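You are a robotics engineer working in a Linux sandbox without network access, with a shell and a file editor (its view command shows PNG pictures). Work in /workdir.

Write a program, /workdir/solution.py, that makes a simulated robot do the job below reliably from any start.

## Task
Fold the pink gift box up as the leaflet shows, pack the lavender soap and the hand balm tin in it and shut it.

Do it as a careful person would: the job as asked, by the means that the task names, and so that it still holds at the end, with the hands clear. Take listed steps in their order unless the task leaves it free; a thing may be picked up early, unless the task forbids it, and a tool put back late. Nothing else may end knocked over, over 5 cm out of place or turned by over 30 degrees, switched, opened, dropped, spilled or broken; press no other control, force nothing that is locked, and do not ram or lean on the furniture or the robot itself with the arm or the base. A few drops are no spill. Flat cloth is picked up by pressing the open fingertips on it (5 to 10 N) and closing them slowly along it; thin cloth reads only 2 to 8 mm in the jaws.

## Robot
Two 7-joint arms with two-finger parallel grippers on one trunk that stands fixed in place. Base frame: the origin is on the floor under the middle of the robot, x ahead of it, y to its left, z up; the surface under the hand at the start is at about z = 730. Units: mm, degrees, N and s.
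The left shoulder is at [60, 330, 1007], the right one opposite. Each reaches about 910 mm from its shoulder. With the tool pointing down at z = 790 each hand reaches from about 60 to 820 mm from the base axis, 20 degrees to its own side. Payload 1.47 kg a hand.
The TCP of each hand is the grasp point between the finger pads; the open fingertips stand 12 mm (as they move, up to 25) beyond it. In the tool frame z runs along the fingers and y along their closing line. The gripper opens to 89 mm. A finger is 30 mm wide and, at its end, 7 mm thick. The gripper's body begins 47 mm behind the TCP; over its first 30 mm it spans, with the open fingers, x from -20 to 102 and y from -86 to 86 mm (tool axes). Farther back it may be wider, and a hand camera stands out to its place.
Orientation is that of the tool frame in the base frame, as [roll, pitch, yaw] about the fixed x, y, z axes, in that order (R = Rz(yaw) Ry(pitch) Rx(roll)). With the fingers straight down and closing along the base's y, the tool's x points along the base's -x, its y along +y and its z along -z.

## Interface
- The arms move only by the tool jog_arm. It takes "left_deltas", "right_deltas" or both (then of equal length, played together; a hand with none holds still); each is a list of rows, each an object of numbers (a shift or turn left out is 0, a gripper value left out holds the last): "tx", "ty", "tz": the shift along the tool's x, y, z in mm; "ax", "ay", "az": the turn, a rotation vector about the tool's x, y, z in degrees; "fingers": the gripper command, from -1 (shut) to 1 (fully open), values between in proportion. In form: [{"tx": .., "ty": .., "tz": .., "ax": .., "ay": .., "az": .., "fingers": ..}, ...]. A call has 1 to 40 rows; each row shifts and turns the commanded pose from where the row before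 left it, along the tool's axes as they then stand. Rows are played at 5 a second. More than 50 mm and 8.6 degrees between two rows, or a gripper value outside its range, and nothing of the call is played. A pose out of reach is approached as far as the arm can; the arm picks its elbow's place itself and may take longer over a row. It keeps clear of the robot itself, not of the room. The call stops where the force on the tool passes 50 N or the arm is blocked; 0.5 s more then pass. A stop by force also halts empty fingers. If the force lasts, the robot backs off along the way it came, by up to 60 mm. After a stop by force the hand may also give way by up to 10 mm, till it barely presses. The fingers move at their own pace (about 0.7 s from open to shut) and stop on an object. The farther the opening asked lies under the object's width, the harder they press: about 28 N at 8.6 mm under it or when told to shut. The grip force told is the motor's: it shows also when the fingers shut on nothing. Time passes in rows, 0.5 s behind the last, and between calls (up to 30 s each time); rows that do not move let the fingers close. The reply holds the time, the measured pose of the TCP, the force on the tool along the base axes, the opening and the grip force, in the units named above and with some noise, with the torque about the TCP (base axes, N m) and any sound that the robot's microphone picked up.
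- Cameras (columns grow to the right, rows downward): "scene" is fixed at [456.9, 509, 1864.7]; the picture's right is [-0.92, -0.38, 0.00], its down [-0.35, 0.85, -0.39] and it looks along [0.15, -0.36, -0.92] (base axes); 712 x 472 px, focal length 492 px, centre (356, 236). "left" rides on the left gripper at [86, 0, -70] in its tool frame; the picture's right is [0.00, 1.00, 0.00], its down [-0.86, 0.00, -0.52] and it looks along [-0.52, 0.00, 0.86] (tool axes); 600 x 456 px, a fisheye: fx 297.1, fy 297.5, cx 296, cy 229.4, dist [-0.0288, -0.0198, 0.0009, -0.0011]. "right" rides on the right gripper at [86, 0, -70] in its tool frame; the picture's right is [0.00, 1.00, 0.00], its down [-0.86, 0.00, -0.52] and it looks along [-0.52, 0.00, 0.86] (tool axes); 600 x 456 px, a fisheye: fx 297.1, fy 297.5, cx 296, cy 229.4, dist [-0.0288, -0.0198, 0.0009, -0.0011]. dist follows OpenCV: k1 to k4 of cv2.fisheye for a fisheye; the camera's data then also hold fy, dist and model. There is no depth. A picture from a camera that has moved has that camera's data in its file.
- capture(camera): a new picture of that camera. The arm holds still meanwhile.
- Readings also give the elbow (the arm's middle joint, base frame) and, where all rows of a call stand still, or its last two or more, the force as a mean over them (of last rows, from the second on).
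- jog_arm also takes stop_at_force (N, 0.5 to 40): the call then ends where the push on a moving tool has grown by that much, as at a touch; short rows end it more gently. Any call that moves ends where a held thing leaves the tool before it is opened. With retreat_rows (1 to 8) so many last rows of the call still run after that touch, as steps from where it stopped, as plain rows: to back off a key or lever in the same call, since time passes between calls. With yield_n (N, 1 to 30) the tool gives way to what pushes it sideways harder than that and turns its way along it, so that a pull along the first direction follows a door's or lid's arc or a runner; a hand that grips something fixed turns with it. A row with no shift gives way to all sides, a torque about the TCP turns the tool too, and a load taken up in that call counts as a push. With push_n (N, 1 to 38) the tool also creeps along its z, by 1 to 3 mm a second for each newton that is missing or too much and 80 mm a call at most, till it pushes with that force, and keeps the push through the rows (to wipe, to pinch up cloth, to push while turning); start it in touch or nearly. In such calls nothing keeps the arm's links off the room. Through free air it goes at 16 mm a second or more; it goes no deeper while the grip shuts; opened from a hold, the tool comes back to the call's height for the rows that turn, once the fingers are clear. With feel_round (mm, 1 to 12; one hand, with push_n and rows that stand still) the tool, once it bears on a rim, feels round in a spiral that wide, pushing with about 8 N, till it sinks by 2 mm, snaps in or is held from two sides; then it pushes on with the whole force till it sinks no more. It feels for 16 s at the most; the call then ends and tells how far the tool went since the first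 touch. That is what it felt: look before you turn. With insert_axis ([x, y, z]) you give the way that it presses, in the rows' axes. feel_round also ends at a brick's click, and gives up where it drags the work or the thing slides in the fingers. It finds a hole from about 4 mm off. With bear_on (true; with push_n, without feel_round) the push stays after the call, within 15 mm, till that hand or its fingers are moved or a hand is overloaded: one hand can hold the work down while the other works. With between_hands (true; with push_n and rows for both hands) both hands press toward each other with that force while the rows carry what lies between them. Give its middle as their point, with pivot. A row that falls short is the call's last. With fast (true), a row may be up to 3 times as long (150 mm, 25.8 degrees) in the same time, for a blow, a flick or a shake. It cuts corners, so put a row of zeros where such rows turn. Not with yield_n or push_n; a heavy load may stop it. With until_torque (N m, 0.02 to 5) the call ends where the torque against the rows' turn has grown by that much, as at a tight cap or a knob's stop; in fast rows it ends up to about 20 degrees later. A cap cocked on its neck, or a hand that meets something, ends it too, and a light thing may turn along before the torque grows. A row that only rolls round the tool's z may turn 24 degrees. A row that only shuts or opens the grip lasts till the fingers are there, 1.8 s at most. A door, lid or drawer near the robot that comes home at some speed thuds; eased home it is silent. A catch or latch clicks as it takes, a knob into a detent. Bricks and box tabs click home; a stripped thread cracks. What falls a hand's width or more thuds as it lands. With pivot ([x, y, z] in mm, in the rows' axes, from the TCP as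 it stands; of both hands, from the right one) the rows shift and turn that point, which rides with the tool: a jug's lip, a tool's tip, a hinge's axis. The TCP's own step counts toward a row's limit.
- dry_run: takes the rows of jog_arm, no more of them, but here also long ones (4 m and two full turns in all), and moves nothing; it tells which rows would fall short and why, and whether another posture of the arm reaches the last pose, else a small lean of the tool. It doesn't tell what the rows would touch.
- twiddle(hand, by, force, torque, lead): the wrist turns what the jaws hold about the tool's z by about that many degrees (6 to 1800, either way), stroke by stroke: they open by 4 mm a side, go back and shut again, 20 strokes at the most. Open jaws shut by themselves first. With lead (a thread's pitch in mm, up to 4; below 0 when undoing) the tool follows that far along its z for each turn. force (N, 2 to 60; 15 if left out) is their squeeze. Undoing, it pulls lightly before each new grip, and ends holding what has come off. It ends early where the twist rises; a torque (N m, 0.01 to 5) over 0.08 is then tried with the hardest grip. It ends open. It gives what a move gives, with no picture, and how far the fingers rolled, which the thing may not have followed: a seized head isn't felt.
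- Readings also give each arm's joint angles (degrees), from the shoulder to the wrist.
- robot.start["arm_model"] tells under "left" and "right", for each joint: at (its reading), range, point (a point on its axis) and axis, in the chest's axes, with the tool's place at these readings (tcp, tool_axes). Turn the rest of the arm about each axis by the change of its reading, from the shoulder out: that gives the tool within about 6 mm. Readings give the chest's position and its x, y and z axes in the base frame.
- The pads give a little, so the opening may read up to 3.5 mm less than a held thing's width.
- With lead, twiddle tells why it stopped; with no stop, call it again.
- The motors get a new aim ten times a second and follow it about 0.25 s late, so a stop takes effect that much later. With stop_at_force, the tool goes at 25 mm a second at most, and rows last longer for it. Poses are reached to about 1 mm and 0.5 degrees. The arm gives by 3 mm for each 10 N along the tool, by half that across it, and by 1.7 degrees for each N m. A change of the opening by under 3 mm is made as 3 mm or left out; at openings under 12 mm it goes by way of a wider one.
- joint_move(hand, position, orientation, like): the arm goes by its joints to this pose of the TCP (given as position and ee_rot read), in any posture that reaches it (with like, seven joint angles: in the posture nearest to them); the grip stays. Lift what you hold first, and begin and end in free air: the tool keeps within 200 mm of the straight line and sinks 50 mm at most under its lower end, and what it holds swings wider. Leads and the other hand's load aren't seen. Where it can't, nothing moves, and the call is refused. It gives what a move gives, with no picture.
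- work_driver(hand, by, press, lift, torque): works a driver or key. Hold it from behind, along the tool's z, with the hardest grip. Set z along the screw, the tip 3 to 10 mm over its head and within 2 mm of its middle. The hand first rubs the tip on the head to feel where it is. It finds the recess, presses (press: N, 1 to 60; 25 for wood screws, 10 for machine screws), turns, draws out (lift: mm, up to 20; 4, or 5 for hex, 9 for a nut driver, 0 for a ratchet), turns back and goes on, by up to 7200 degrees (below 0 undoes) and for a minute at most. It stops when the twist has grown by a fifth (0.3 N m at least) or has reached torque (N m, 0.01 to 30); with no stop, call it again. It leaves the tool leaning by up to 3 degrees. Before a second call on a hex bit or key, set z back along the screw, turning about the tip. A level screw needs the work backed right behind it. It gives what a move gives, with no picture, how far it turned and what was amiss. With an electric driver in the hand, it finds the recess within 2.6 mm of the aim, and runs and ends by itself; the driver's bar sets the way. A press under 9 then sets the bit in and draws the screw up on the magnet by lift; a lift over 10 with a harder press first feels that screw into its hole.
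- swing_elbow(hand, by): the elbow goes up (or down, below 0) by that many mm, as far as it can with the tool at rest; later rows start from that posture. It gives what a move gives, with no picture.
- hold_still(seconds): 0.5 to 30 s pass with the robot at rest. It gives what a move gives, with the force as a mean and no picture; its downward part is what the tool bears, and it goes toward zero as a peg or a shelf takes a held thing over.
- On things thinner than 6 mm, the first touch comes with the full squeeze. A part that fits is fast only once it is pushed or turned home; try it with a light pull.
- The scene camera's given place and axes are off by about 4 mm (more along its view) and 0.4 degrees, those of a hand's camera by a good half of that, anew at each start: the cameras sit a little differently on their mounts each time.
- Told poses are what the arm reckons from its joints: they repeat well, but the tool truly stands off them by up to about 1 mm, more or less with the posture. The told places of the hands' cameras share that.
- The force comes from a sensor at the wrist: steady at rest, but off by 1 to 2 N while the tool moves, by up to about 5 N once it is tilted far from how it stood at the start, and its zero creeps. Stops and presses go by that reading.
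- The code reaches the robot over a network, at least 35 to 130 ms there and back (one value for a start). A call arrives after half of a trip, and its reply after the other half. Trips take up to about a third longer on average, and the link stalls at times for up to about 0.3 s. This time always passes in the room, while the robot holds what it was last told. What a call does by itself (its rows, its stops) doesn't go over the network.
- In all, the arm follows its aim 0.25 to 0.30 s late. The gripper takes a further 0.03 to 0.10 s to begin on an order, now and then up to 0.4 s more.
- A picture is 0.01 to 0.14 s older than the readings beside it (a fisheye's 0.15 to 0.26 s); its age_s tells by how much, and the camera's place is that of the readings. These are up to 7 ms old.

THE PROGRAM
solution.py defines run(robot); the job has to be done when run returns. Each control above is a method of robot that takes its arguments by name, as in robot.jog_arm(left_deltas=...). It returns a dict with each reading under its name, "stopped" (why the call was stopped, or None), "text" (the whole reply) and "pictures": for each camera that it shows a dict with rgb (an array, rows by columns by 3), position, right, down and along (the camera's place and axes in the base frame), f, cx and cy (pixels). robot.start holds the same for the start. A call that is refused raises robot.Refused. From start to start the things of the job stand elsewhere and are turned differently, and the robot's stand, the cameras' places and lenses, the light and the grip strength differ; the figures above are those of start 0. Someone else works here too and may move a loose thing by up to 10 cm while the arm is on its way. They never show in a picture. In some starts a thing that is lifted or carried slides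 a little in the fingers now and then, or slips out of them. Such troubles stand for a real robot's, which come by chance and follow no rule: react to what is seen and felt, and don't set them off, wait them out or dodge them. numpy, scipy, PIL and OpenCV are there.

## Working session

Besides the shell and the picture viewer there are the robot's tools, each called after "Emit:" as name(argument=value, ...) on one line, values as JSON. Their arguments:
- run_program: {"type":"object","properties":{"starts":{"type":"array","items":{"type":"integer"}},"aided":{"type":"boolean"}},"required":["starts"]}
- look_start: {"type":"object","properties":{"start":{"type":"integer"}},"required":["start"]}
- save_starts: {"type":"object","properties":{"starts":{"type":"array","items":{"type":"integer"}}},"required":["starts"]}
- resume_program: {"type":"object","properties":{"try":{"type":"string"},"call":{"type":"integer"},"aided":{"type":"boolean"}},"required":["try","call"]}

Start 0 reads:
time: 0.0
left_position: [319.3, 635.2, 1059.3]
left_ee_rot: [-180.0, 0.0, -180.0]
left_wrist_force: [0.0, 0.0, 0.0]
left_wrist_torque: [0.0, 0.0, 0.0]
left_opening: 88.8
left_grip_force: 0.0
left_joint angles: [-57.6, -15.4, 6.9, 117.6, 1.9, 77.7, 128.7]
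left_elbow: [51.0, 303.0, 1303.1]
right_position: [587.3, -206.6, 980.5]
right_ee_rot: [-180.0, 0.1, -180.0]
right_wrist_force: [0.0, 0.0, 0.0]
right_wrist_torque: [0.0, 0.0, 0.0]
right_opening: 88.8
right_grip_force: 0.0
right_joint angles: [-48.3, 46.3, 87.0, 95.0, -46.5, 84.4, -136.8]
right_elbow: [241.0, -454.9, 1207.9]
chest position: [-0.2, -0.1, 1007.1]
chest axes: [[1.0, -0.0002, 0.0], [0.0002, 1.0, 0.0], [0.0, 0.0, 1.0]]
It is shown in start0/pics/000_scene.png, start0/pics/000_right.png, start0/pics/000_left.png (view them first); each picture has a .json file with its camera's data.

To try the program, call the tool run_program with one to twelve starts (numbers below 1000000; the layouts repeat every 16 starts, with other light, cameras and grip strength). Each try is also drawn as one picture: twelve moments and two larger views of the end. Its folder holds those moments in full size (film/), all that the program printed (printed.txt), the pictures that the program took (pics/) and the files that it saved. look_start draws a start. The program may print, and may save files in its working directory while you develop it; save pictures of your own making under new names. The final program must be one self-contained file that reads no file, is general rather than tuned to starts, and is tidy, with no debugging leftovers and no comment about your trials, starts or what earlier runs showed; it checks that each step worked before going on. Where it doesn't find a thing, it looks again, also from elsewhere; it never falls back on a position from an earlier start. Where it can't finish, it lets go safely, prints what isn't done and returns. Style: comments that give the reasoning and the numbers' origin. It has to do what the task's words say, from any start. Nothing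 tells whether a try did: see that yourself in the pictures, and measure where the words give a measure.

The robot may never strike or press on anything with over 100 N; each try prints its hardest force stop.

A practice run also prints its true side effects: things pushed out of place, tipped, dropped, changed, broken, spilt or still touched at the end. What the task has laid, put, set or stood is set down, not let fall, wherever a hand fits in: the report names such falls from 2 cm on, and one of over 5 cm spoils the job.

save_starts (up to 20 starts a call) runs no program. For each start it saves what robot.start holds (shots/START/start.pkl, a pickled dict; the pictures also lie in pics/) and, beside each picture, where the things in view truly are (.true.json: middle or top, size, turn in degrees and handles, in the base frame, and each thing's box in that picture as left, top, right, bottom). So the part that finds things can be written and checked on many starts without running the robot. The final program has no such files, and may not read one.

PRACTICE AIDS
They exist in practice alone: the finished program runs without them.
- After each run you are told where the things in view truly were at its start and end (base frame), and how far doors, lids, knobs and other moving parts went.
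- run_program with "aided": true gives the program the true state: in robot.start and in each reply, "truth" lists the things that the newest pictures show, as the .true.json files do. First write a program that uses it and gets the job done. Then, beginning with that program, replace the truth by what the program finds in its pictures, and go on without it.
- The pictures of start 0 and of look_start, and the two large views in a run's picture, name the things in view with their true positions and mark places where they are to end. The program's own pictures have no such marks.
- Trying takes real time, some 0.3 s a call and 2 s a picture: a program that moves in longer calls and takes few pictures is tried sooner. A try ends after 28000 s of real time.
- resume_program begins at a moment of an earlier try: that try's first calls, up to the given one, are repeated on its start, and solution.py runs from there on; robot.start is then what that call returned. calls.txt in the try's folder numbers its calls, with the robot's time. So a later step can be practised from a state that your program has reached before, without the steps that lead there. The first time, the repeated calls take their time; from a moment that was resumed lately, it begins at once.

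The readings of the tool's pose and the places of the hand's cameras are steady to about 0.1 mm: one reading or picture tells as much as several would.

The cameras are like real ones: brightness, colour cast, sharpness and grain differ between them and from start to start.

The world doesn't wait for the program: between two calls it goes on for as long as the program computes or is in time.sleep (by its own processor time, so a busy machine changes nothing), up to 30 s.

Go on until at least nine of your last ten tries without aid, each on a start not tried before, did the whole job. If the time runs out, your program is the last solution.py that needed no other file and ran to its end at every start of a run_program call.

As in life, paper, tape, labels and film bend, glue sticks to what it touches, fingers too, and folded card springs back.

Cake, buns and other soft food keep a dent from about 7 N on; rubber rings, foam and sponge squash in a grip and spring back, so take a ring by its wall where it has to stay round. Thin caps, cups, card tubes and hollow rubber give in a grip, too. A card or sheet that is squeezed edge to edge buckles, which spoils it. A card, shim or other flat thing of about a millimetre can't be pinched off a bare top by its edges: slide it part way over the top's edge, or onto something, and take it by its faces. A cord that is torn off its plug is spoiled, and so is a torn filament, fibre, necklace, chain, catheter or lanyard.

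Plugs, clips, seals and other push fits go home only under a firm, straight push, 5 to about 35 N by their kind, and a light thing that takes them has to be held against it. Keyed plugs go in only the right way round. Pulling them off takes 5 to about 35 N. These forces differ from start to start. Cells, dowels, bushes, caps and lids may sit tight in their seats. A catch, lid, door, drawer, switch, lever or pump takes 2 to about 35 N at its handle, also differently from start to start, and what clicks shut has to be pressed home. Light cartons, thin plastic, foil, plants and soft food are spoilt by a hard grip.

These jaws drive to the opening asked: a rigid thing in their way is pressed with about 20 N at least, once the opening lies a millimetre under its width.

```bash
cd /workdir; ls -laR . | head -50; cat start0/pics/*.json; nproc; free -g; python3 -V
```

```text
.:
total 16
drwxr-xr-x  4 agent agent 4096 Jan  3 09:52 .
drwxr-xr-x 22 root  root  4096 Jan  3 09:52 ..
drwxr-xr-x  2 agent agent 4096 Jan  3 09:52 pics
drwxr-xr-x  3 agent agent 4096 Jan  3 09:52 start0

./pics:
total 8
drwxr-xr-x 2 agent agent 4096 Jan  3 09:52 .
drwxr-xr-x 4 agent agent 4096 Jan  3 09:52 ..

./start0:
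total 12
drwxr-xr-x 3 agent agent 4096 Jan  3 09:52 .
drwxr-xr-x 4 agent agent 4096 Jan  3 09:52 ..
drwxr-xr-x 2 agent agent 4096 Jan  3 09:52 pics

./start0/pics:
total 1252
drwxr-xr-x 2 agent agent   4096 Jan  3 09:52 .
drwxr-xr-x 3 agent agent   4096 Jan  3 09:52 ..
-rw-r--r-- 1 agent agent    271 Jan  1  1970 000_left.json
-rw-r--r-- 1 agent agent 398427 Jan  1  1970 000_left.png
-rw-r--r-- 1 agent agent    268 Jan  1  1970 000_right.json
-rw-r--r-- 1 agent agent 346934 Jan  1  1970 000_right.png
-rw-r--r-- 1 agent agent    195 Jan  1  1970 000_scene.json
-rw-r--r-- 1 agent agent 508514 Jan  1  1970 000_scene.png
{"position": [233.5, 635.2, 1129.5], "right": [0.0006, 1.0, 0.0016], "down": [0.8559, -0.0013, 0.5171], "along": [0.5171, 0.0011, -0.8559], "f": 297.1, "cx": 296.0, "cy": 229.4, "fy": 297.5, "dist": [-0.0288, -0.0198, 0.0009, -0.0011], "model": "fisheye", "age_s": 0.196}{"position": [503.2, -206.5, 1050.6], "right": [-0.0, 1.0, 0.0006], "down": [0.8554, -0.0003, 0.518], "along": [0.518, 0.0004, -0.8554], "f": 297.1, "cx": 296.0, "cy": 229.4, "fy": 297.5, "dist": [-0.0288, -0.0198, 0.0009, -0.0011], "model": "fisheye", "age_s": 0.186}{"position": [456.9, 509.0, 1864.7], "right": [-0.9235, -0.3835, 0.0], "down": [-0.3526, 0.849, -0.3936], "along": [0.151, -0.3635, -0.9193], "f": 492.5, "cx": 356.0, "cy": 236.0, "age_s": 0.031}2
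               total        used        free      shared  buff/cache   available
Mem:               3           0           3           0           0           3
Swap:              0           0           0
Python 3.13.15
```

View /workdir/start0/pics/000_scene.png

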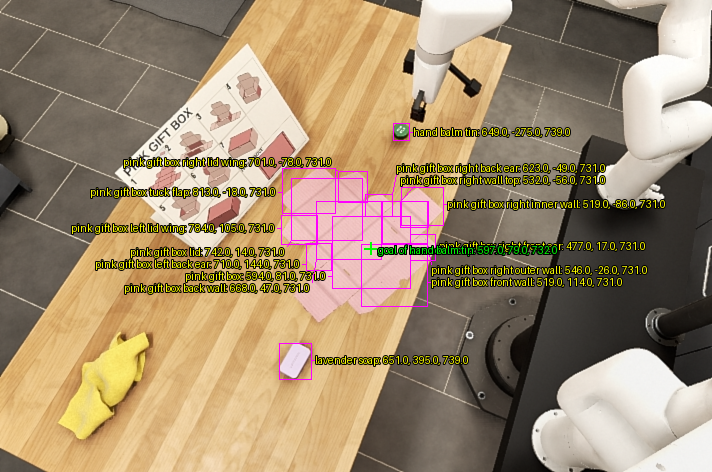

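View /workdir/start0/pics/000_right.png

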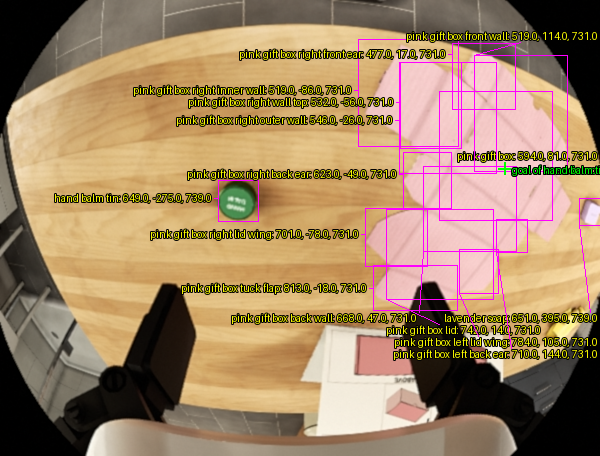

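View /workdir/start0/pics/000_left.png

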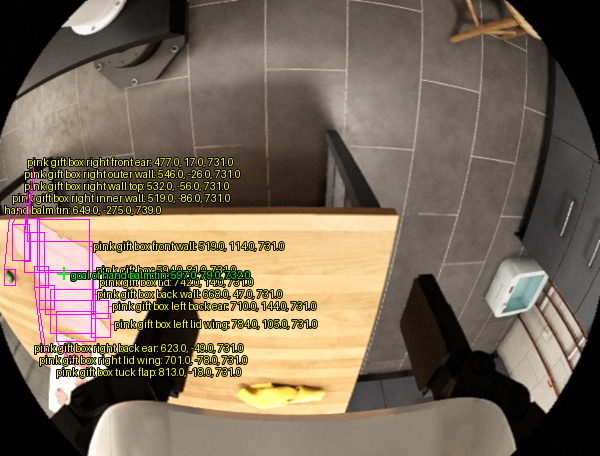

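Emit:
save_starts(starts=[0,1,2,3,4,5,6,7,8,9,10,11,12,13,14,15])

```text
shots/0: start.pkl, pics/000_scene.true.json, pics/000_right.true.json, pics/000_left.true.json
shots/1: start.pkl, pics/000_scene.true.json, pics/000_right.true.json, pics/000_left.true.json
shots/2: start.pkl, pics/000_scene.true.json, pics/000_right.true.json, pics/000_left.true.json
shots/3: start.pkl, pics/000_scene.true.json, pics/000_right.true.json, pics/000_left.true.json
shots/4: start.pkl, pics/000_scene.true.json, pics/000_right.true.json, pics/000_left.true.json
shots/5: start.pkl, pics/000_scene.true.json, pics/000_right.true.json, pics/000_left.true.json
shots/6: start.pkl, pics/000_scene.true.json, pics/000_right.true.json, pics/000_left.true.json
shots/7: start.pkl, pics/000_scene.true.json, pics/000_right.true.json, pics/000_left.true.json
shots/8: start.pkl, pics/000_scene.true.json, pics/000_right.true.json, pics/000_left.true.json
shots/9: start.pkl, pics/000_scene.true.json, pics/000_right.true.json, pics/000_left.true.json
shots/10: start.pkl, pics/000_scene.true.json, pics/000_right.true.json, pics/000_left.true.json
shots/11: start.pkl, pics/000_scene.true.json, pics/000_right.true.json, pics/000_left.true.json
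shots/12: start.pkl, pics/000_scene.true.json, pics/000_right.true.json, pics/000_left.true.json
shots/13: start.pkl, pics/000_scene.true.json, pics/000_right.true.json, pics/000_left.true.json
shots/14: start.pkl, pics/000_scene.true.json, pics/000_right.true.json, pics/000_left.true.json
shots/15: start.pkl, pics/000_scene.true.json, pics/000_right.true.json, pics/000_left.true.json
```

```bash
cd /workdir; ls -R shots/0; cat shots/0/pics/000_scene.true.json; python3 -c "
import pickle
d=pickle.load(open('shots/0/start.pkl','rb'))
for k,v in d.items():
    if k=='pictures':
        for c,p in v.items(): print(c,{a:(b if a!='rgb' else b.shape) for a,b in p.items()})
    else: print(k,':',v)
"; pip list 2>/dev/null
```

```text
shots/0:
pics
start.pkl

shots/0/pics:
000_left.json
000_left.png
000_left.true.json
000_right.json
000_right.png
000_right.true.json
000_scene.json
000_scene.png
000_scene.true.json
{"time_s": 0.0, "things": [{"name": "pink gift box", "centre": [594.0, 81.0, 731.0], "size": [171.0, 102.0, 2.0], "yaw": -114.0, "tilt": 0, "foot_top_z": [730.0, 732.0], "box": [332, 216, 410, 288]}, {"name": "lavender soap", "centre": [651.0, 395.0, 739.0], "size": [72.0, 46.0, 19.0], "yaw": -95.0, "tilt": 0, "foot_top_z": [730.0, 749.0], "box": [279, 343, 311, 379]}, {"name": "pink gift box inside", "top": [597.0, 79.0, 732.0], "size": [132.0, 76.0], "yaw": -114.0}, {"name": "hand balm tin", "centre": [649.0, -275.0, 739.0], "size": [45.0, 45.0, 18.0], "yaw": -105.0, "tilt": 0, "foot_top_z": [730.0, 748.0], "box": [393, 123, 409, 140]}, {"name": "pink gift box right inner wall", "centre": [519.0, -86.0, 731.0], "handles": [[509.0, -107.0, 731.0]], "moves": "turns", "axis": [-0.91, 0.41, 0.0], "pivot": [531.0, -58.0, 731.0], "now": -0.0, "shut_open": [90.0, 0.0], "box":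 [401, 187, 443, 225]}, {"name": "pink gift box right wall top", "centre": [532.0, -56.0, 731.0], "moves": "turns", "axis": [-0.91, 0.41, 0.0], "pivot": [533.0, -54.0, 731.0], "now": -0.0, "shut_open": [90.0, 0.0], "box": [400, 201, 428, 227]}, {"name": "pink gift box right back ear", "centre": [623.0, -49.0, 731.0], "handles": [[613.0, -62.0, 731.0]], "moves": "turns", "axis": [-0.91, 0.41, 0.0], "pivot": [635.0, -29.0, 731.0], "now": 0.0, "shut_open": [90.0, 0.0], "box": [365, 194, 392, 216]}, {"name": "pink gift box right lid wing", "centre": [701.0, -78.0, 731.0], "handles": [[701.0, -103.0, 731.0]], "moves": "turns", "axis": [-0.91, 0.41, 0.0], "pivot": [710.0, -56.0, 731.0], "now": 0.0, "shut_open": [90.0, 0.0], "box": [338, 171, 367, 202]}, {"name": "pink gift box right outer wall", "centre": [546.0, -26.0, 731.0], "moves": "turns", "axis": [-0.91, 0.41, 0.0], "pivot": [558.0, 3.0, 731.0], "now": -0.0, "shut_open": [90.0, 0.0], "box": [382, 201, 427, 243]}, {"name": "pink gift box right front ear", "centre": [477.0, 17.0, 731.0], "handles": [[474.0, 1.0, 731.0]], "moves": "turns", "axis": [-0.91, 0.41, 0.0], "pivot": [484.0, 39.0, 731.0], "now": -0.0, "shut_open": [90.0, 0.0], "box": [410, 234, 435, 260]}, {"name": "pink gift box back wall", "centre": [668.0, 47.0, 731.0], "moves": "turns", "axis": [-0.41, -0.91, 0.0], "pivot": [640.0, 60.0, 731.0], "now": -0.0, "shut_open": [90.0, 0.0], "box": [316, 201, 381, 259]}, {"name": "pink gift box lid", "centre": [742.0, 14.0, 731.0], "moves": "turns", "axis": [-0.41, -0.91, 0.0], "pivot": [697.0, 34.0, 731.0], "now": -0.0, "shut_open": [90.0, 0.0], "box": [291, 178, 362, 240]}, {"name": "pink gift box tuck flap", "centre": [813.0, -18.0, 731.0], "handles": [[831.0, -26.0, 731.0]], "moves": "turns", "axis": [-0.41, -0.91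, 0.0], "pivot": [787.0, -6.0, 731.0], "now": -0.0, "shut_open": [90.0, 0.0], "box": [282, 168, 335, 213]}, {"name": "pink gift box front wall", "centre": [519.0, 114.0, 731.0], "moves": "turns", "axis": [0.41, 0.91, 0.0], "pivot": [547.0, 102.0, 731.0], "now": 0.0, "shut_open": [90.0, 0.0], "box": [361, 244, 427, 306]}, {"name": "pink gift box left lid wing", "centre": [784.0, 105.0, 731.0], "handles": [[802.0, 122.0, 731.0]], "moves": "turns", "axis": [0.91, -0.41, 0.0], "pivot": [773.0, 85.0, 731.0], "now": 0.0, "shut_open": [90.0, 0.0], "box": [281, 215, 317, 244]}, {"name": "pink gift box left back ear", "centre": [710.0, 144.0, 731.0], "handles": [[714.0, 161.0, 731.0]], "moves": "turns", "axis": [0.91, -0.41, 0.0], "pivot": [703.0, 123.0, 731.0], "now": 0.0, "shut_open": [90.0, 0.0], "box": [306, 243, 331, 270]}]}stopped : None
text : time: 0.0
left_position: [319.3, 635.2, 1059.3]
left_ee_rot: [-180.0, 0.0, -180.0]
left_wrist_force: [0.0, 0.0, 0.0]
left_wrist_torque: [0.0, 0.0, 0.0]
left_opening: 88.8
left_grip_force: 0.0
left_joint angles: [-57.6, -15.4, 6.9, 117.6, 1.9, 77.7, 128.7]
left_elbow: [51.0, 303.0, 1303.1]
right_position: [587.3, -206.6, 980.5]
right_ee_rot: [-180.0, 0.1, -180.0]
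right_wrist_force: [0.0, 0.0, 0.0]
right_wrist_torque: [0.0, 0.0, 0.0]
right_opening: 88.8
right_grip_force: 0.0
right_joint angles: [-48.3, 46.3, 87.0, 95.0, -46.5, 84.4, -136.8]
right_elbow: [241.0, -454.9, 1207.9]
chest position: [-0.2, -0.1, 1007.1]
chest axes: [[1.0, -0.0002, 0.0], [0.0002, 1.0, 0.0], [0.0, 0.0, 1.0]]
time : 0.0
left_position : [319.3, 635.2, 1059.3]
left_ee_rot : [-180.0, 0.0, -180.0]
left_wrist_force : [0.0, 0.0, 0.0]
left_wrist_torque : [0.0, 0.0, 0.0]
left_opening : 88.8
left_grip_force : 0.0
left_joint angles : [-57.6, -15.4, 6.9, 117.6, 1.9, 77.7, 128.7]
left_elbow : [51.0, 303.0, 1303.1]
right_position : [587.3, -206.6, 980.5]
right_ee_rot : [-180.0, 0.1, -180.0]
right_wrist_force : [0.0, 0.0, 0.0]
right_wrist_torque : [0.0, 0.0, 0.0]
right_opening : 88.8
right_grip_force : 0.0
right_joint angles : [-48.3, 46.3, 87.0, 95.0, -46.5, 84.4, -136.8]
right_elbow : [241.0, -454.9, 1207.9]
chest position : [-0.2, -0.1, 1007.1]
chest axes : [[1.0, -0.0002, 0.0], [0.0002, 1.0, 0.0], [0.0, 0.0, 1.0]]
scene {'position': array([ 456.9,  509. , 1864.7]), 'right': array([-0.9235, -0.3835,  0.    ]), 'down': array([-0.3526,  0.849 , -0.3936]), 'along': array([ 0.151 , -0.3635, -0.9193]), 'f': 492.5, 'cx': 356.0, 'cy': 236.0, 'age_s': 0.031, 'rgb': (472, 712, 3)}
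right {'position': array([ 503.2, -206.5, 1050.6]), 'right': array([-0.e+00,  1.e+00,  6.e-04]), 'down': array([ 8.554e-01, -3.000e-04,  5.180e-01]), 'along': array([ 5.180e-01,  4.000e-04, -8.554e-01]), 'f': 297.1, 'cx': 296.0, 'cy': 229.4, 'fy': 297.5, 'dist': array([-0.0288, -0.0198,  0.0009, -0.0011]), 'model': 'fisheye', 'age_s': 0.186, 'rgb': (456, 600, 3)}
left {'position': array([ 233.5,  635.2, 1129.5]), 'right': array([6.0e-04, 1.0e+00, 1.6e-03]), 'down': array([ 0.8559, -0.0013,  0.5171]), 'along': array([ 0.5171,  0.0011, -0.8559]), 'f': 297.1, 'cx': 296.0, 'cy': 229.4, 'fy': 297.5, 'dist': array([-0.0288, -0.0198,  0.0009, -0.0011]), 'model': 'fisheye', 'age_s': 0.196, 'rgb': (456, 600, 3)}
arm_model : {'left': {'at': [-57.59, -15.42, 6.89, 117.6, 1.86, 77.71, 128.66], 'range': [[-175.0, 175.0], [-116.0, 118.0], [-175.0, 175.0], [-3.0, 181.0], [-175.0, 175.0], [-95.0, 178.0], [-175.0, 175.0]], 'point': [[60.0, 330.0, 0.0], [60.0, 330.0, 0.0], [18.2, 264.2, 282.5], [50.5, 303.3, 296.3], [271.8, 575.9, 299.1], [271.8, 575.9, 299.1], [319.3, 635.2, 202.1]], 'axis': [[0.0, 0.0, -1.0], [-0.8442, 0.536, 0.0], [0.1425, 0.2245, -0.964], [-0.7761, 0.6298, 0.0319], [-0.6104, -0.763, 0.2128], [-0.7808, 0.6248, 0.0002], [0.0001, -0.0003, 1.0]], 'slides': [False, False, False, False, False, False, False], 'tcp': [319.3, 635.3, 52.3], 'tool_axes': [[-1.0, 0.0001, 0.0001], [0.0001, 1.0, 0.0003], [-0.0001, 0.0003, -1.0]]}, 'right': {'at': [-48.31, 46.25, 87.01, 94.99, -46.52, 84.37, -136.79], 'range': [[-175.0, 175.0], [-116.0, 118.0], [-175.0, 175.0], [-3.0, 181.0], [-175.0, 175.0], [-95.0, 178.0], [-175.0, 175.0]], 'point': [[60.0, -330.0, 0.0], [60.0, -330.0, 0.0], [200.8, -488.1, 202.6], [241.2, -454.6, 200.6], [531.8, -258.4, 220.3], [531.8, -258.4, 220.3], [587.2, -206.4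, 123.3]], 'axis': [[0.0, 0.0, 1.0], [0.7468, 0.6651, 0.0], [0.4804, -0.5395, 0.6915], [-0.4203, 0.5504, 0.7214], [0.725, 0.6818, -0.0977], [-0.6851, 0.7284, -0.001], [0.0009, -0.0005, -1.0]], 'slides': [False, False, False, False, False, False, False], 'tcp': [587.4, -206.5, -26.5], 'tool_axes': [[-1.0, -0.0006, -0.0009], [-0.0006, 1.0, -0.0005], [0.0009, -0.0005, -1.0]]}}
```

View /workdir/shots/0/pics/000_scene.png

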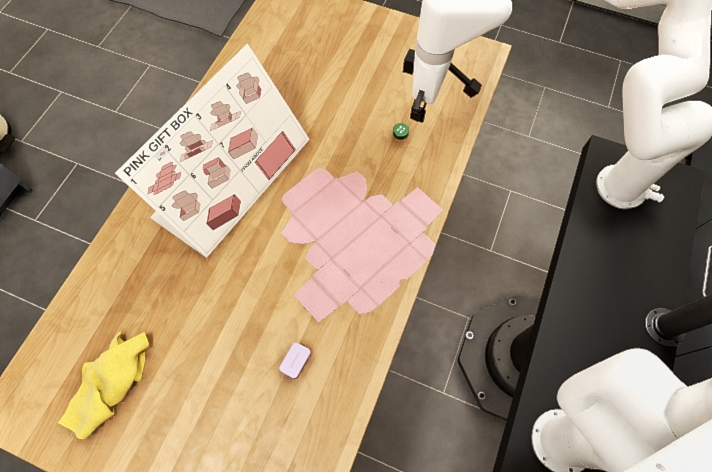

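```bash
cd /workdir; mkdir -p dev; python3 -c "
from PIL import Image
for k in range(2):
    W=Image.new('RGB',(712*2,472*4))
    for i in range(8):
        W.paste(Image.open(f'shots/{k*8+i}/pics/000_scene.png'),((i%2)*712,(i//2)*472))
    W.save(f'dev/all{k}.png')
import json,pickle
for i in range(16):
    t=json.load(open(f'shots/{i}/pics/000_scene.true.json'))['things']
    d=pickle.load(open(f'shots/{i}/start.pkl','rb'))
    print(i,d['left_position'],d['right_position'],d['pictures']['scene']['position'], d['chest position'])
    for x in t:
        if 'size' in x: print('    ',x['name'],x.get('centre',x.get('top')),x['size'],x['yaw'])
"
```

```text
0 [319.3, 635.2, 1059.3] [587.3, -206.6, 980.5] [ 456.9  509.  1864.7] [-0.2, -0.1, 1007.1]
     pink gift box [594.0, 81.0, 731.0] [171.0, 102.0, 2.0] -114.0
     lavender soap [651.0, 395.0, 739.0] [72.0, 46.0, 19.0] -95.0
     pink gift box inside [597.0, 79.0, 732.0] [132.0, 76.0] -114.0
     hand balm tin [649.0, -275.0, 739.0] [45.0, 45.0, 18.0] -105.0
1 [385.4, 256.3, 1072.5] [446.1, -122.8, 1042.4] [ 359.3 -179.7 1700.2] [-0.0, 0.1, 1007.0]
     pink gift box [563.0, 119.0, 731.0] [171.0, 102.0, 2.0] -47.0
     lavender soap [601.0, 386.0, 739.0] [72.0, 46.0, 19.0] 116.0
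     pink gift box inside [566.0, 121.0, 732.0] [132.0, 76.0] -47.0
     hand balm tin [569.0, -231.0, 739.0] [45.0, 45.0, 18.0] -98.0
2 [445.0, 126.6, 1039.8] [519.8, -207.2, 968.1] [ 394.1 -227.  1736.1] [-0.2, 0.0, 1007.0]
     pink gift box [557.0, -32.0, 731.0] [171.0, 102.0, 2.0] -37.0
     lavender soap [524.0, 265.0, 739.0] [72.0, 46.0, 19.0] 82.0
     pink gift box inside [560.0, -28.0, 732.0] [132.0, 76.0] -37.0
     hand balm tin [531.0, -282.0, 739.0] [45.0, 45.0, 18.0] -87.0
3 [413.3, 207.7, 1057.5] [448.6, -669.7, 1033.6] [ 364.7 -266.5 1855.5] [-0.1, 0.0, 1007.0]
     pink gift box [559.0, 38.0, 731.0] [171.0, 102.0, 2.0] -56.0
     lavender soap [585.0, 292.0, 739.0] [72.0, 46.0, 19.0] 168.0
     pink gift box inside [562.0, 40.0, 732.0] [132.0, 76.0] -56.0
     hand balm tin [622.0, -317.0, 739.0] [45.0, 45.0, 18.0] -83.0
4 [456.8, 75.8, 986.4] [435.1, -309.8, 1029.2] [ 387.6 -235.  1767.1] [0.1, 0.0, 1007.1]
     pink gift box [492.0, -113.0, 731.0] [171.0, 102.0, 2.0] -50.0
     lavender soap [589.0, 306.0, 739.0] [72.0, 46.0, 19.0] -43.0
     pink gift box inside [496.0, -110.0, 732.0] [132.0, 76.0] -50.0
     hand balm tin [572.0, -386.0, 739.0] [45.0, 45.0, 18.0] -67.0
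5 [334.3, 622.1, 1024.8] [421.7, -191.1, 1014.5] [ 441.1 -753.9 1237.4] [-0.1, 0.1, 1007.0]
     pink gift box [568.0, 11.0, 731.0] [171.0, 102.0, 2.0] -86.0
     lavender soap [601.0, 408.0, 739.0] [72.0, 46.0, 19.0] 7.0
     pink gift box inside [572.0, 11.0, 732.0] [132.0, 76.0] -86.0
     hand balm tin [562.0, -248.0, 739.0] [45.0, 45.0, 18.0] -109.0
6 [476.3, 635.3, 969.3] [412.2, -211.3, 1051.4] [ 306.3  398.9 1811.4] [-0.1, -0.0, 1007.0]
     pink gift box [535.0, -73.0, 731.0] [171.0, 102.0, 2.0] -63.0
     lavender soap [622.0, 237.0, 739.0] [72.0, 46.0, 19.0] 21.0
     pink gift box inside [539.0, -71.0, 732.0] [132.0, 76.0] -63.0
     hand balm tin [633.0, -356.0, 739.0] [45.0, 45.0, 18.0] -103.0
7 [493.7, 204.1, 965.5] [420.7, -193.0, 1053.0] [ 414.4  -40.6 1754. ] [0.0, -0.1, 1006.9]
     pink gift box [602.0, 35.0, 731.0] [171.0, 102.0, 2.0] -158.0
     lavender soap [562.0, 350.0, 739.0] [72.0, 46.0, 19.0] -35.0
     pink gift box inside [604.0, 31.0, 732.0] [132.0, 76.0] -158.0
     hand balm tin [596.0, -255.0, 739.0] [45.0, 45.0, 18.0] -100.0
8 [466.7, 260.8, 980.8] [436.4, -155.4, 1010.2] [ 258.9  227.8 1732.8] [-0.1, 0.1, 1007.1]
     pink gift box [499.0, 27.0, 731.0] [171.0, 102.0, 2.0] -37.0
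     lavender soap [556.0, 389.0, 739.0] [72.0, 46.0, 19.0] 175.0
     pink gift box inside [502.0, 31.0, 732.0] [132.0, 76.0] -37.0
     hand balm tin [579.0, -291.0, 739.0] [45.0, 45.0, 18.0] -122.0
9 [471.2, 642.3, 1053.9] [554.1, -309.2, 1008.3] [ 477.5   84.2 1904.5] [0.2, -0.0, 1006.9]
     pink gift box [591.0, -70.0, 731.0] [171.0, 102.0, 2.0] -77.0
     lavender soap [671.0, 257.0, 739.0] [72.0, 46.0, 19.0] -167.0
     pink gift box inside [595.0, -69.0, 732.0] [132.0, 76.0] -77.0
     hand balm tin [643.0, -357.0, 739.0] [45.0, 45.0, 18.0] -107.0
10 [460.2, 220.0, 1051.5] [443.6, -675.2, 1036.4] [ 325.   -38.1 1868.7] [0.1, 0.0, 1007.1]
     pink gift box [560.0, 48.0, 731.0] [171.0, 102.0, 2.0] -106.0
     lavender soap [633.0, 289.0, 739.0] [72.0, 46.0, 19.0] -112.0
     pink gift box inside [564.0, 47.0, 732.0] [132.0, 76.0] -106.0
     hand balm tin [621.0, -380.0, 739.0] [45.0, 45.0, 18.0] -87.0
11 [429.3, 174.2, 1057.5] [333.9, -622.2, 965.4] [ 343.2 -379.7 1856.6] [0.0, -0.1, 1007.0]
     pink gift box [586.0, -58.0, 731.0] [171.0, 102.0, 2.0] -39.0
     lavender soap [625.0, 297.0, 739.0] [72.0, 46.0, 19.0] -67.0
     pink gift box inside [589.0, -54.0, 732.0] [132.0, 76.0] -39.0
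     hand balm tin [662.0, -334.0, 739.0] [45.0, 45.0, 18.0] -77.0
12 [419.3, 196.7, 1065.0] [437.9, -151.0, 1045.7] [ 389. -548. 1534.] [0.1, -0.0, 1007.0]
     pink gift box [618.0, -38.0, 731.0] [171.0, 102.0, 2.0] -114.0
     lavender soap [715.0, 367.0, 739.0] [72.0, 46.0, 19.0] -133.0
     pink gift box inside [622.0, -40.0, 732.0] [132.0, 76.0] -114.0
     hand balm tin [617.0, -288.0, 739.0] [45.0, 45.0, 18.0] -95.0
13 [482.9, 227.8, 969.6] [547.0, -196.3, 974.9] [ 336.2 -219.2 1726.4] [-0.0, 0.2, 1007.1]
     pink gift box [581.0, 11.0, 731.0] [171.0, 102.0, 2.0] -121.0
     lavender soap [597.0, 308.0, 739.0] [72.0, 46.0, 19.0] 88.0
     pink gift box inside [584.0, 9.0, 732.0] [132.0, 76.0] -121.0
     hand balm tin [603.0, -326.0, 739.0] [45.0, 45.0, 18.0] -60.0
14 [299.4, 651.3, 1038.5] [598.5, -176.5, 966.5] [ 253.4   82.5 1848.4] [0.1, 0.1, 1006.9]
     pink gift box [552.0, 116.0, 731.0] [171.0, 102.0, 2.0] -132.0
     lavender soap [566.0, 408.0, 739.0] [72.0, 46.0, 19.0] 57.0
     pink gift box inside [555.0, 113.0, 732.0] [132.0, 76.0] -132.0
     hand balm tin [547.0, -243.0, 739.0] [45.0, 45.0, 18.0] -75.0
15 [416.9, 199.3, 1037.5] [427.4, -179.0, 1044.8] [ 330.7 -207.9 1689.9] [0.0, -0.0, 1007.0]
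     pink gift box [472.0, 24.0, 731.0] [171.0, 102.0, 2.0] -84.0
     lavender soap [514.0, 354.0, 739.0] [72.0, 46.0, 19.0] -150.0
     pink gift box inside [476.0, 24.0, 732.0] [132.0, 76.0] -84.0
     hand balm tin [589.0, -244.0, 739.0] [45.0, 45.0, 18.0] -83.0
```

View /workdir/dev/all0.png

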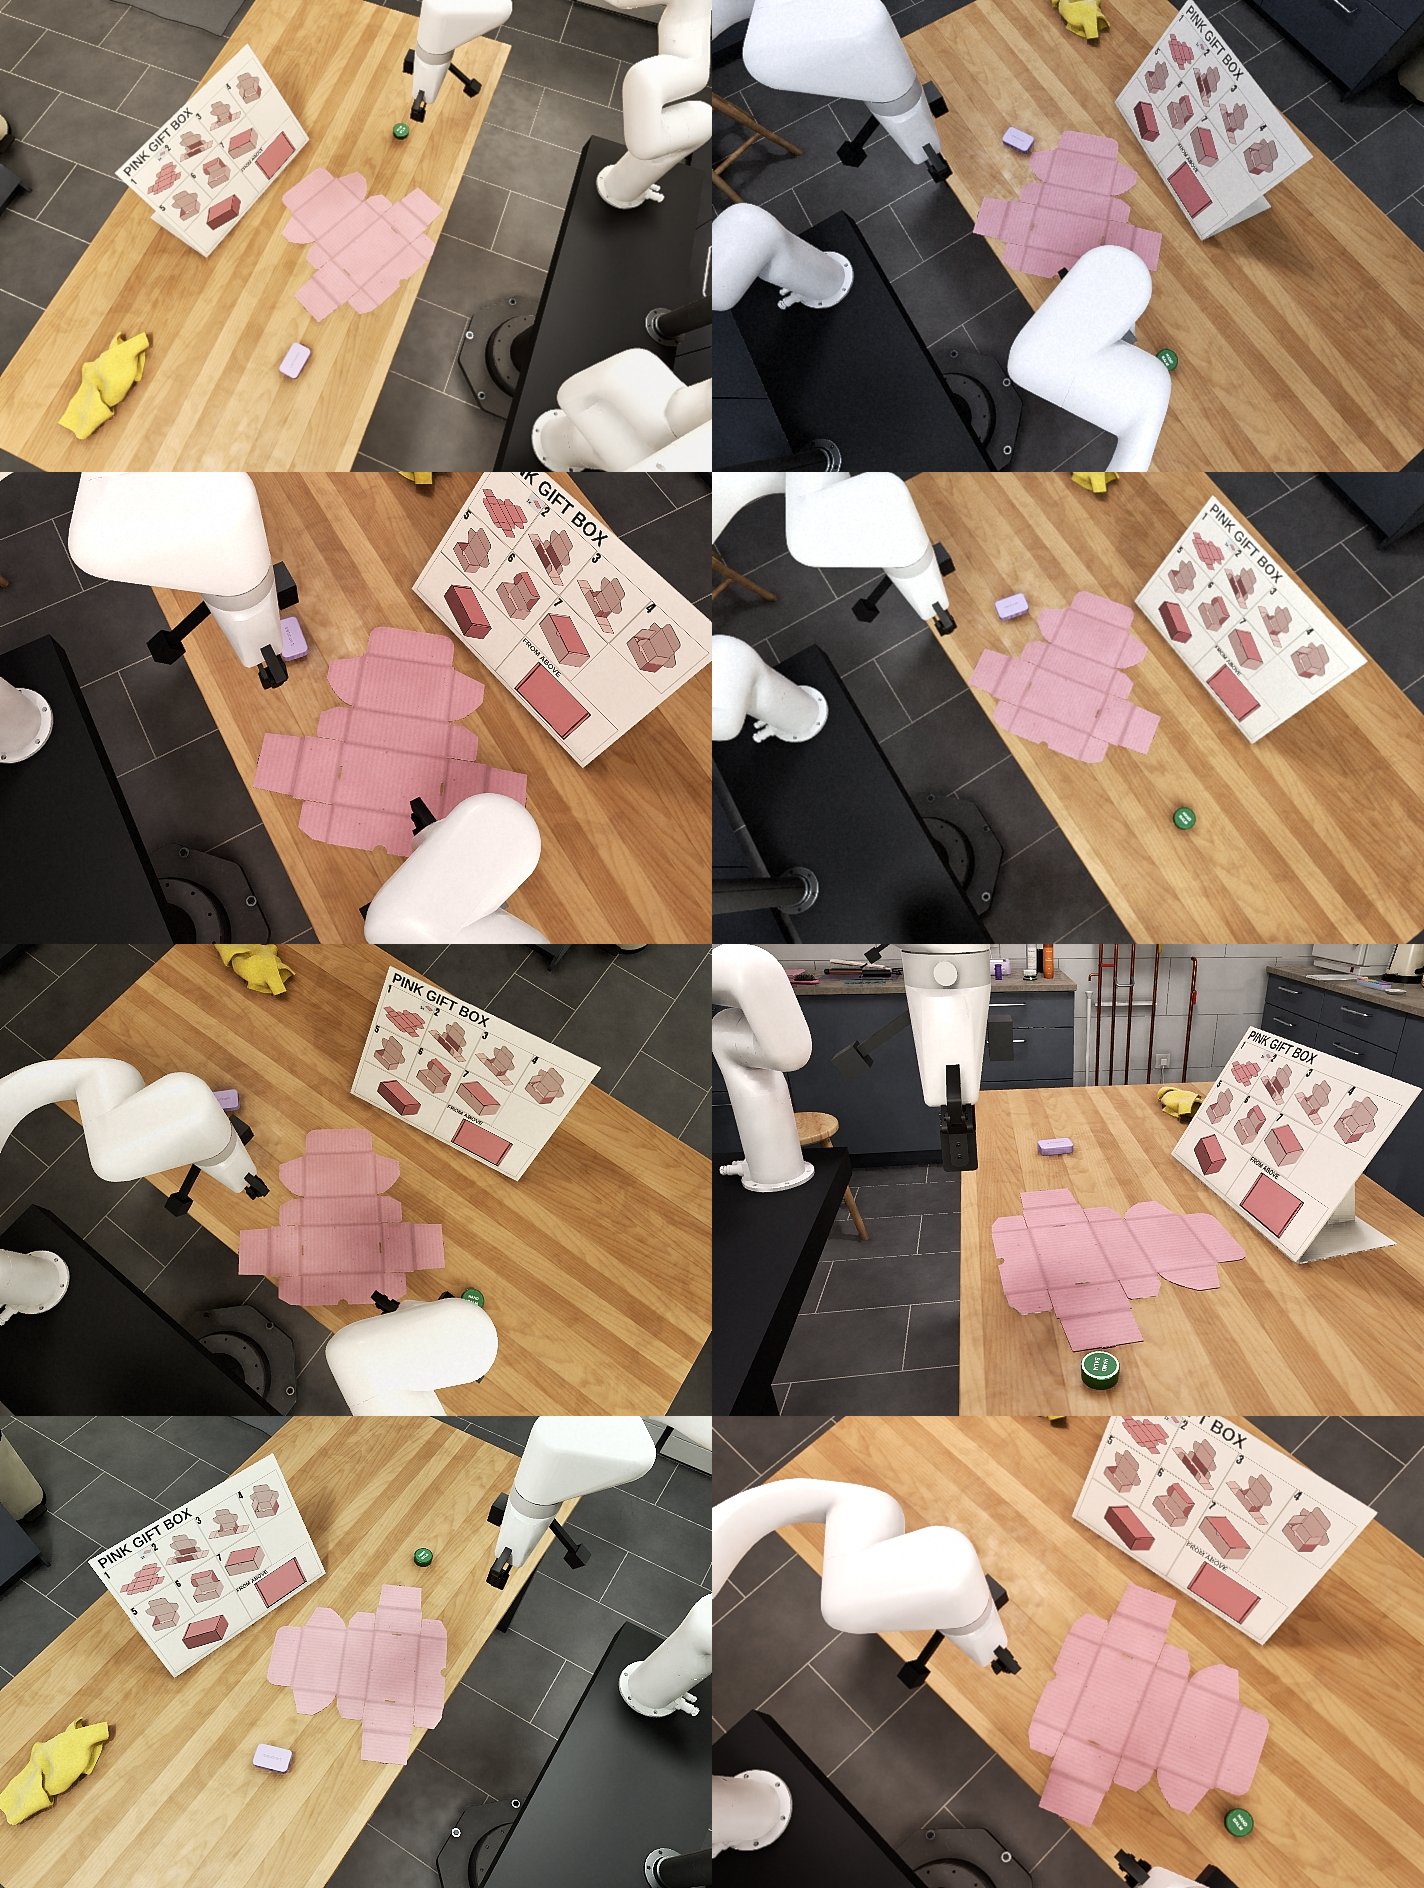

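View /workdir/dev/all1.png

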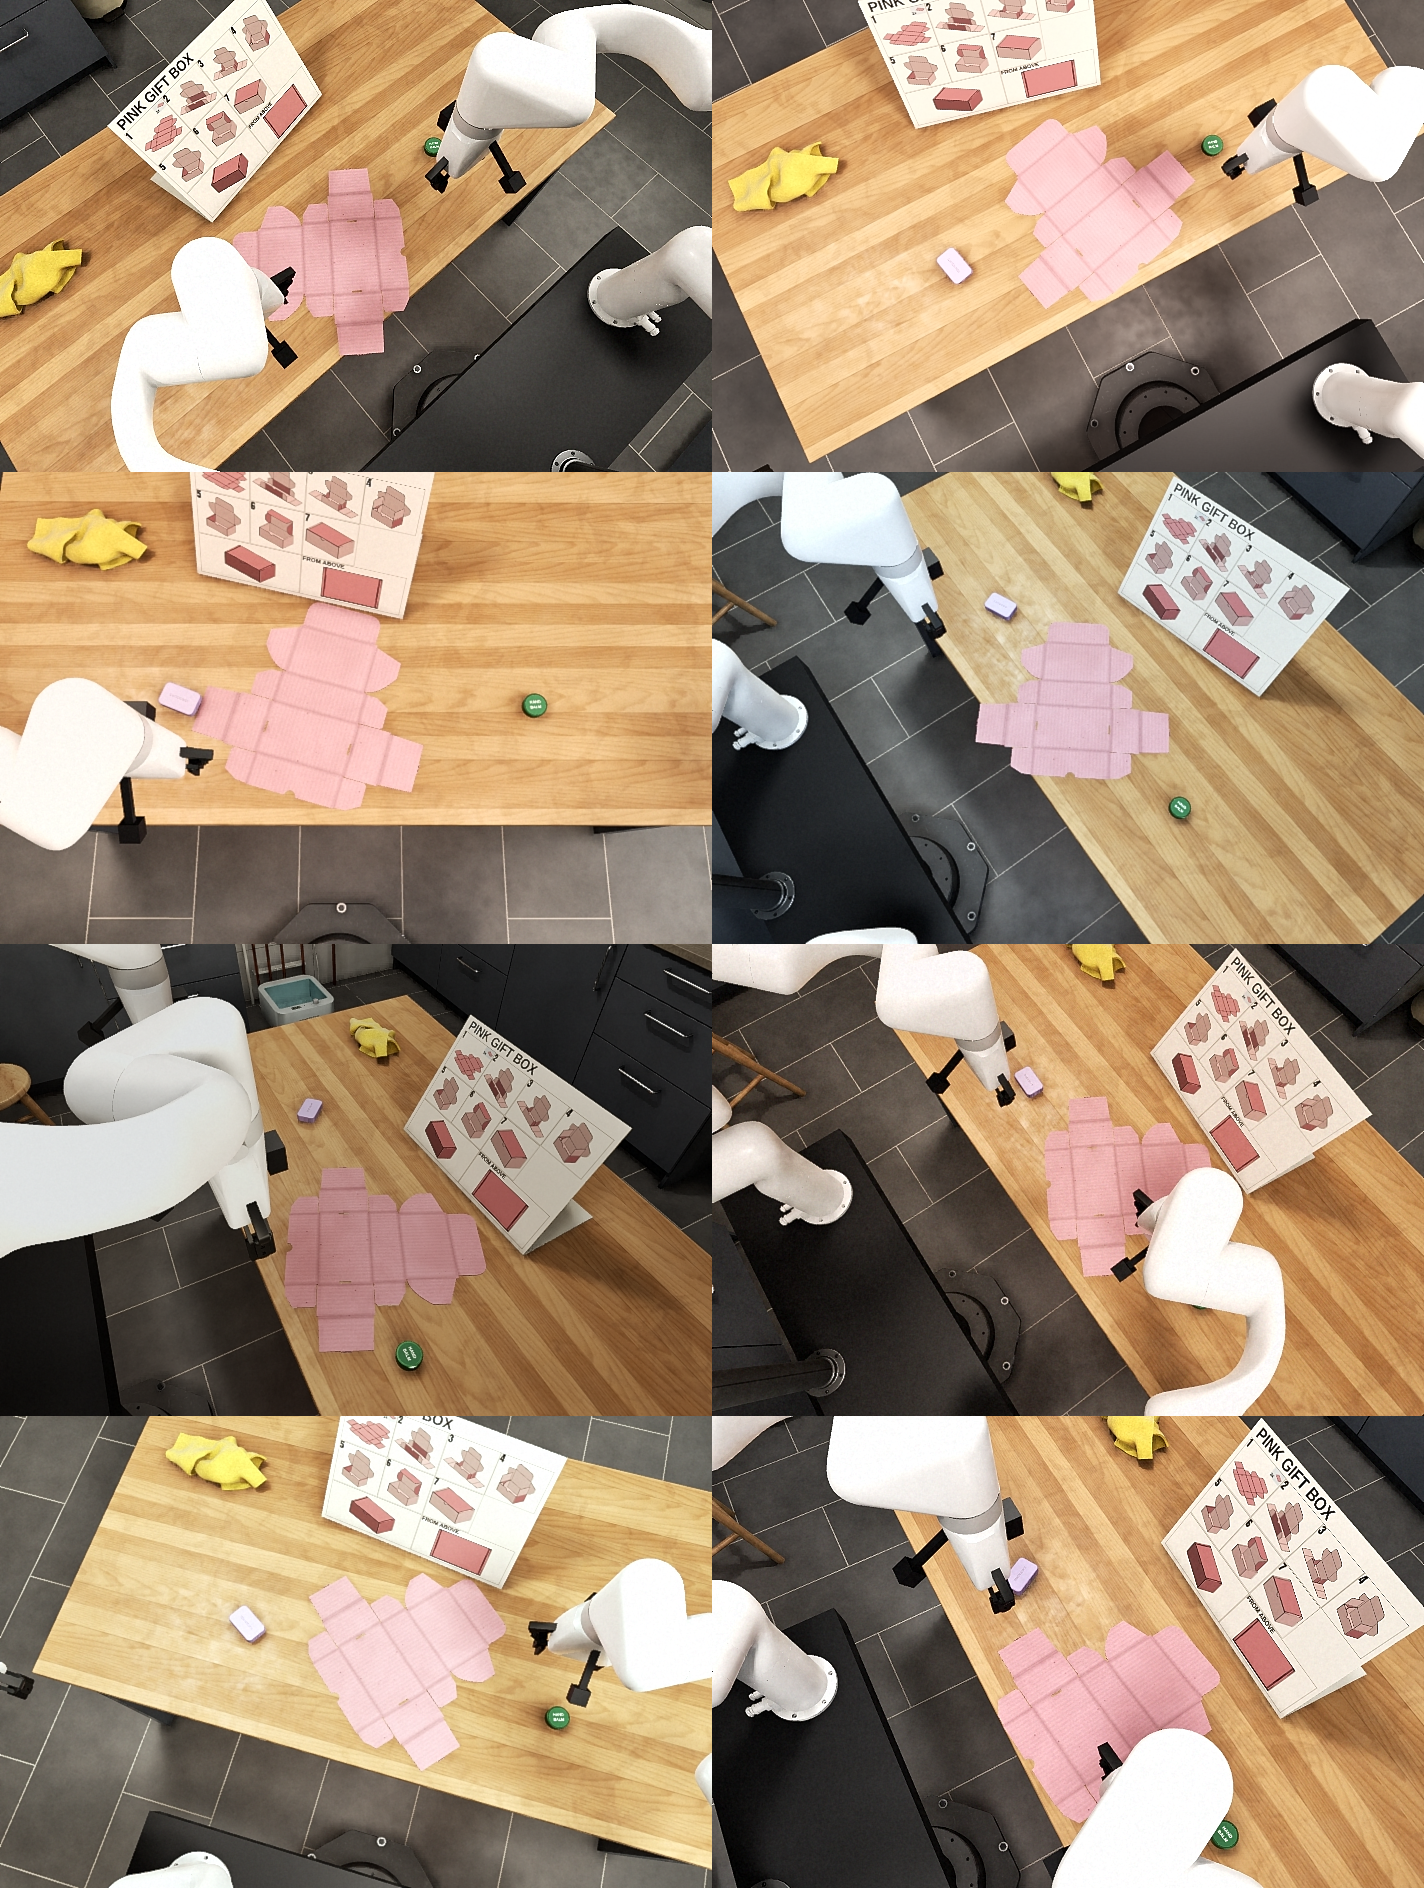

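```bash
cd /workdir; python3 -c "
import json
seen={}
for i in range(16):
  for c in ['scene','left','right']:
    t=json.load(open(f'shots/{i}/pics/000_{c}.true.json'))['things']
    for x in t: seen.setdefault(x['name'],[]).append((i,c))
for k,v in seen.items(): print(k,len(v))
t=json.load(open(f'shots/5/pics/000_scene.true.json'))['things']
for x in t: print(x)
"
cat > dev/lib0.py <<'E'
import numpy as np
from scipy.spatial.transform import Rotation as Rot
def Rof(e): return Rot.from_euler('xyz',e,degrees=True).as_matrix()
class Arms:
    def __init__(s,robot):
        s.r=robot; s.last=robot.start
        s.p={h:np.array(robot.start[h+'_position'],float) for h in('left','right')}
        s.R={h:Rof(robot.start[h+'_ee_rot']) for h in('left','right')}
    def rows(s,h,p,R,step=40,ang=8):
        p0,R0=s.p[h],s.R[h]
        rv=Rot.from_matrix(R0.T@R).as_rotvec()
        n=int(max(1,np.ceil(np.linalg.norm(p-p0)/step),np.ceil(np.degrees(np.linalg.norm(rv))/ang)))
        out=[];Rc=R0
        for i in range(n):
            t=Rc.T@((p-p0)/n); a=np.degrees(rv/n)
            out.append(dict(tx=t[0],ty=t[1],tz=t[2],ax=a[0],ay=a[1],az=a[2]))
            Rc=Rc@Rot.from_rotvec(rv/n).as_matrix()
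        return out
    def go(s,h,p,R,step=40,fingers=None,**kw):
        p=np.array(p,float)
        rows=s.rows(h,p,R,step)
        if fingers is not None: rows[0]['fingers']=fingers
        for i in range(0,len(rows),40):
            s.last=s.r.jog_arm(**{h+'_deltas':rows[i:i+40]},**kw)
        s.p[h]=np.array(s.last[h+'_position'],float); s.R[h]=Rof(s.last[h+'_ee_rot'])
        return s.last
E
cat dev/lib0.py > solution.py; cat >> solution.py <<'E'
def run(robot):
    a=Arms(robot)
    for t in robot.start['truth']: print(t)
    D=np.diag([-1.,1,-1])
    def ry(d): return Rot.from_euler('y',d,degrees=True).as_matrix()
    r=a.go('right',[720,-30,980],ry(-20)@D); print(r['text']); print(r.keys()); print(r['pictures'].keys())
    robot.capture(camera='right')
    a.go('right',[780,60,960],ry(-20)@D); robot.capture(camera='right')
    a.go('right',[780,-80,960],ry(-20)@D); robot.capture(camera='right')
    a.go('right',[600,10,930],ry(30)@D); robot.capture(camera='right')
    a.go('right',[520,10,830],ry(30)@D); robot.capture(camera='right')
    a.go('right',[680,10,830],ry(30)@D); robot.capture(camera='right')
    a.go('right',[520,-120,830],ry(30)@D); robot.capture(camera='right')
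    a.go('right',[520,-120,900],D,fingers=-1); 
    r=robot.capture(camera='right'); print(r['text'])
    robot.capture(camera='scene')
E
```

```text
pink gift box 48
lavender soap 48
pink gift box inside 48
hand balm tin 48
pink gift box right inner wall 33
pink gift box right wall top 33
pink gift box right back ear 30
pink gift box right lid wing 21
pink gift box right outer wall 42
pink gift box right front ear 42
pink gift box back wall 42
pink gift box lid 21
pink gift box tuck flap 12
pink gift box front wall 45
pink gift box left lid wing 30
pink gift box left back ear 33
pink gift box left inner wall 36
pink gift box left wall top 36
pink gift box left outer wall 42
pink gift box left front ear 42
{'name': 'pink gift box', 'centre': [568.0, 11.0, 731.0], 'size': [171.0, 102.0, 2.0], 'yaw': -86.0, 'tilt': 0, 'foot_top_z': [730.0, 732.0], 'box': [316, 278, 406, 346]}
{'name': 'lavender soap', 'centre': [601.0, 408.0, 739.0], 'size': [72.0, 46.0, 19.0], 'yaw': 7.0, 'tilt': 0, 'foot_top_z': [730.0, 749.0], 'box': [325, 194, 362, 212]}
{'name': 'pink gift box inside', 'top': [572.0, 11.0, 732.0], 'size': [132.0, 76.0], 'yaw': -86.0}
{'name': 'hand balm tin', 'centre': [562.0, -248.0, 739.0], 'size': [45.0, 45.0, 18.0], 'yaw': -109.0, 'tilt': 0, 'foot_top_z': [730.0, 748.0], 'box': [369, 407, 408, 446]}
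{'name': 'pink gift box right front ear', 'centre': [496.0, -100.0, 731.0], 'handles': [[501.0, -117.0, 731.0]], 'moves': 'turns', 'axis': [-1.0, -0.07, 0.0], 'pivot': [492.0, -78.0, 731.0], 'now': -0.0, 'shut_open': [90.0, 0.0], 'box': [294, 345, 341, 371]}
{'name': 'pink gift box right inner wall', 'centre': [581.0, -172.0, 731.0], 'handles': [[583.0, -195.0, 731.0]], 'moves': 'turns', 'axis': [-1.0, -0.07, 0.0], 'pivot': [579.0, -141.0, 731.0], 'now': -0.0, 'shut_open': [90.0, 0.0], 'box': [348, 366, 432, 408]}
{'name': 'pink gift box right wall top', 'centre': [579.0, -139.0, 731.0], 'moves': 'turns', 'axis': [-1.0, -0.07, 0.0], 'pivot': [579.0, -137.0, 731.0], 'now': -0.0, 'shut_open': [90.0, 0.0], 'box': [348, 364, 419, 376]}
{'name': 'pink gift box right outer wall', 'centre': [577.0, -106.0, 731.0], 'moves': 'turns', 'axis': [-1.0, -0.07, 0.0], 'pivot': [574.0, -75.0, 731.0], 'now': -0.0, 'shut_open': [90.0, 0.0], 'box': [336, 337, 420, 375]}
{'name': 'pink gift box front wall', 'centre': [487.0, 5.0, 731.0], 'moves': 'turns', 'axis': [-0.07, 1.0, 0.0], 'pivot': [518.0, 7.0, 731.0], 'now': 0.0, 'shut_open': [90.0, 0.0], 'box': [279, 285, 336, 351]}
{'name': 'pink gift box right back ear', 'centre': [656.0, -89.0, 731.0], 'handles': [[653.0, -106.0, 731.0]], 'moves': 'turns', 'axis': [-1.0, -0.07, 0.0], 'pivot': [657.0, -67.0, 731.0], 'now': 0.0, 'shut_open': [90.0, 0.0], 'box': [407, 331, 449, 356]}
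{'name': 'pink gift box left front ear', 'centre': [481.0, 111.0, 731.0], 'handles': [[484.0, 128.0, 731.0]], 'moves': 'turns', 'axis': [1.0, 0.07, 0.0], 'pivot': [480.0, 88.0, 731.0], 'now': -0.0, 'shut_open': [90.0, 0.0], 'box': [280, 271, 315, 289]}
{'name': 'pink gift box back wall', 'centre': [650.0, 16.0, 731.0], 'moves': 'turns', 'axis': [0.07, -1.0, 0.0], 'pivot': [619.0, 14.0, 731.0], 'now': -0.0, 'shut_open': [90.0, 0.0], 'box': [376, 275, 446, 337]}
{'name': 'pink gift box right lid wing', 'centre': [739.0, -78.0, 731.0], 'handles': [[750.0, -100.0, 731.0]], 'moves': 'turns', 'axis': [-1.0, -0.07, 0.0], 'pivot': [735.0, -55.0, 731.0], 'now': 0.0, 'shut_open': [90.0, 0.0], 'box': [446, 321, 508, 347]}
{'name': 'pink gift box left outer wall', 'centre': [560.0, 128.0, 731.0], 'moves': 'turns', 'axis': [1.0, 0.07, 0.0], 'pivot': [563.0, 96.0, 731.0], 'now': -0.0, 'shut_open': [90.0, 0.0], 'box': [310, 260, 376, 284]}
```

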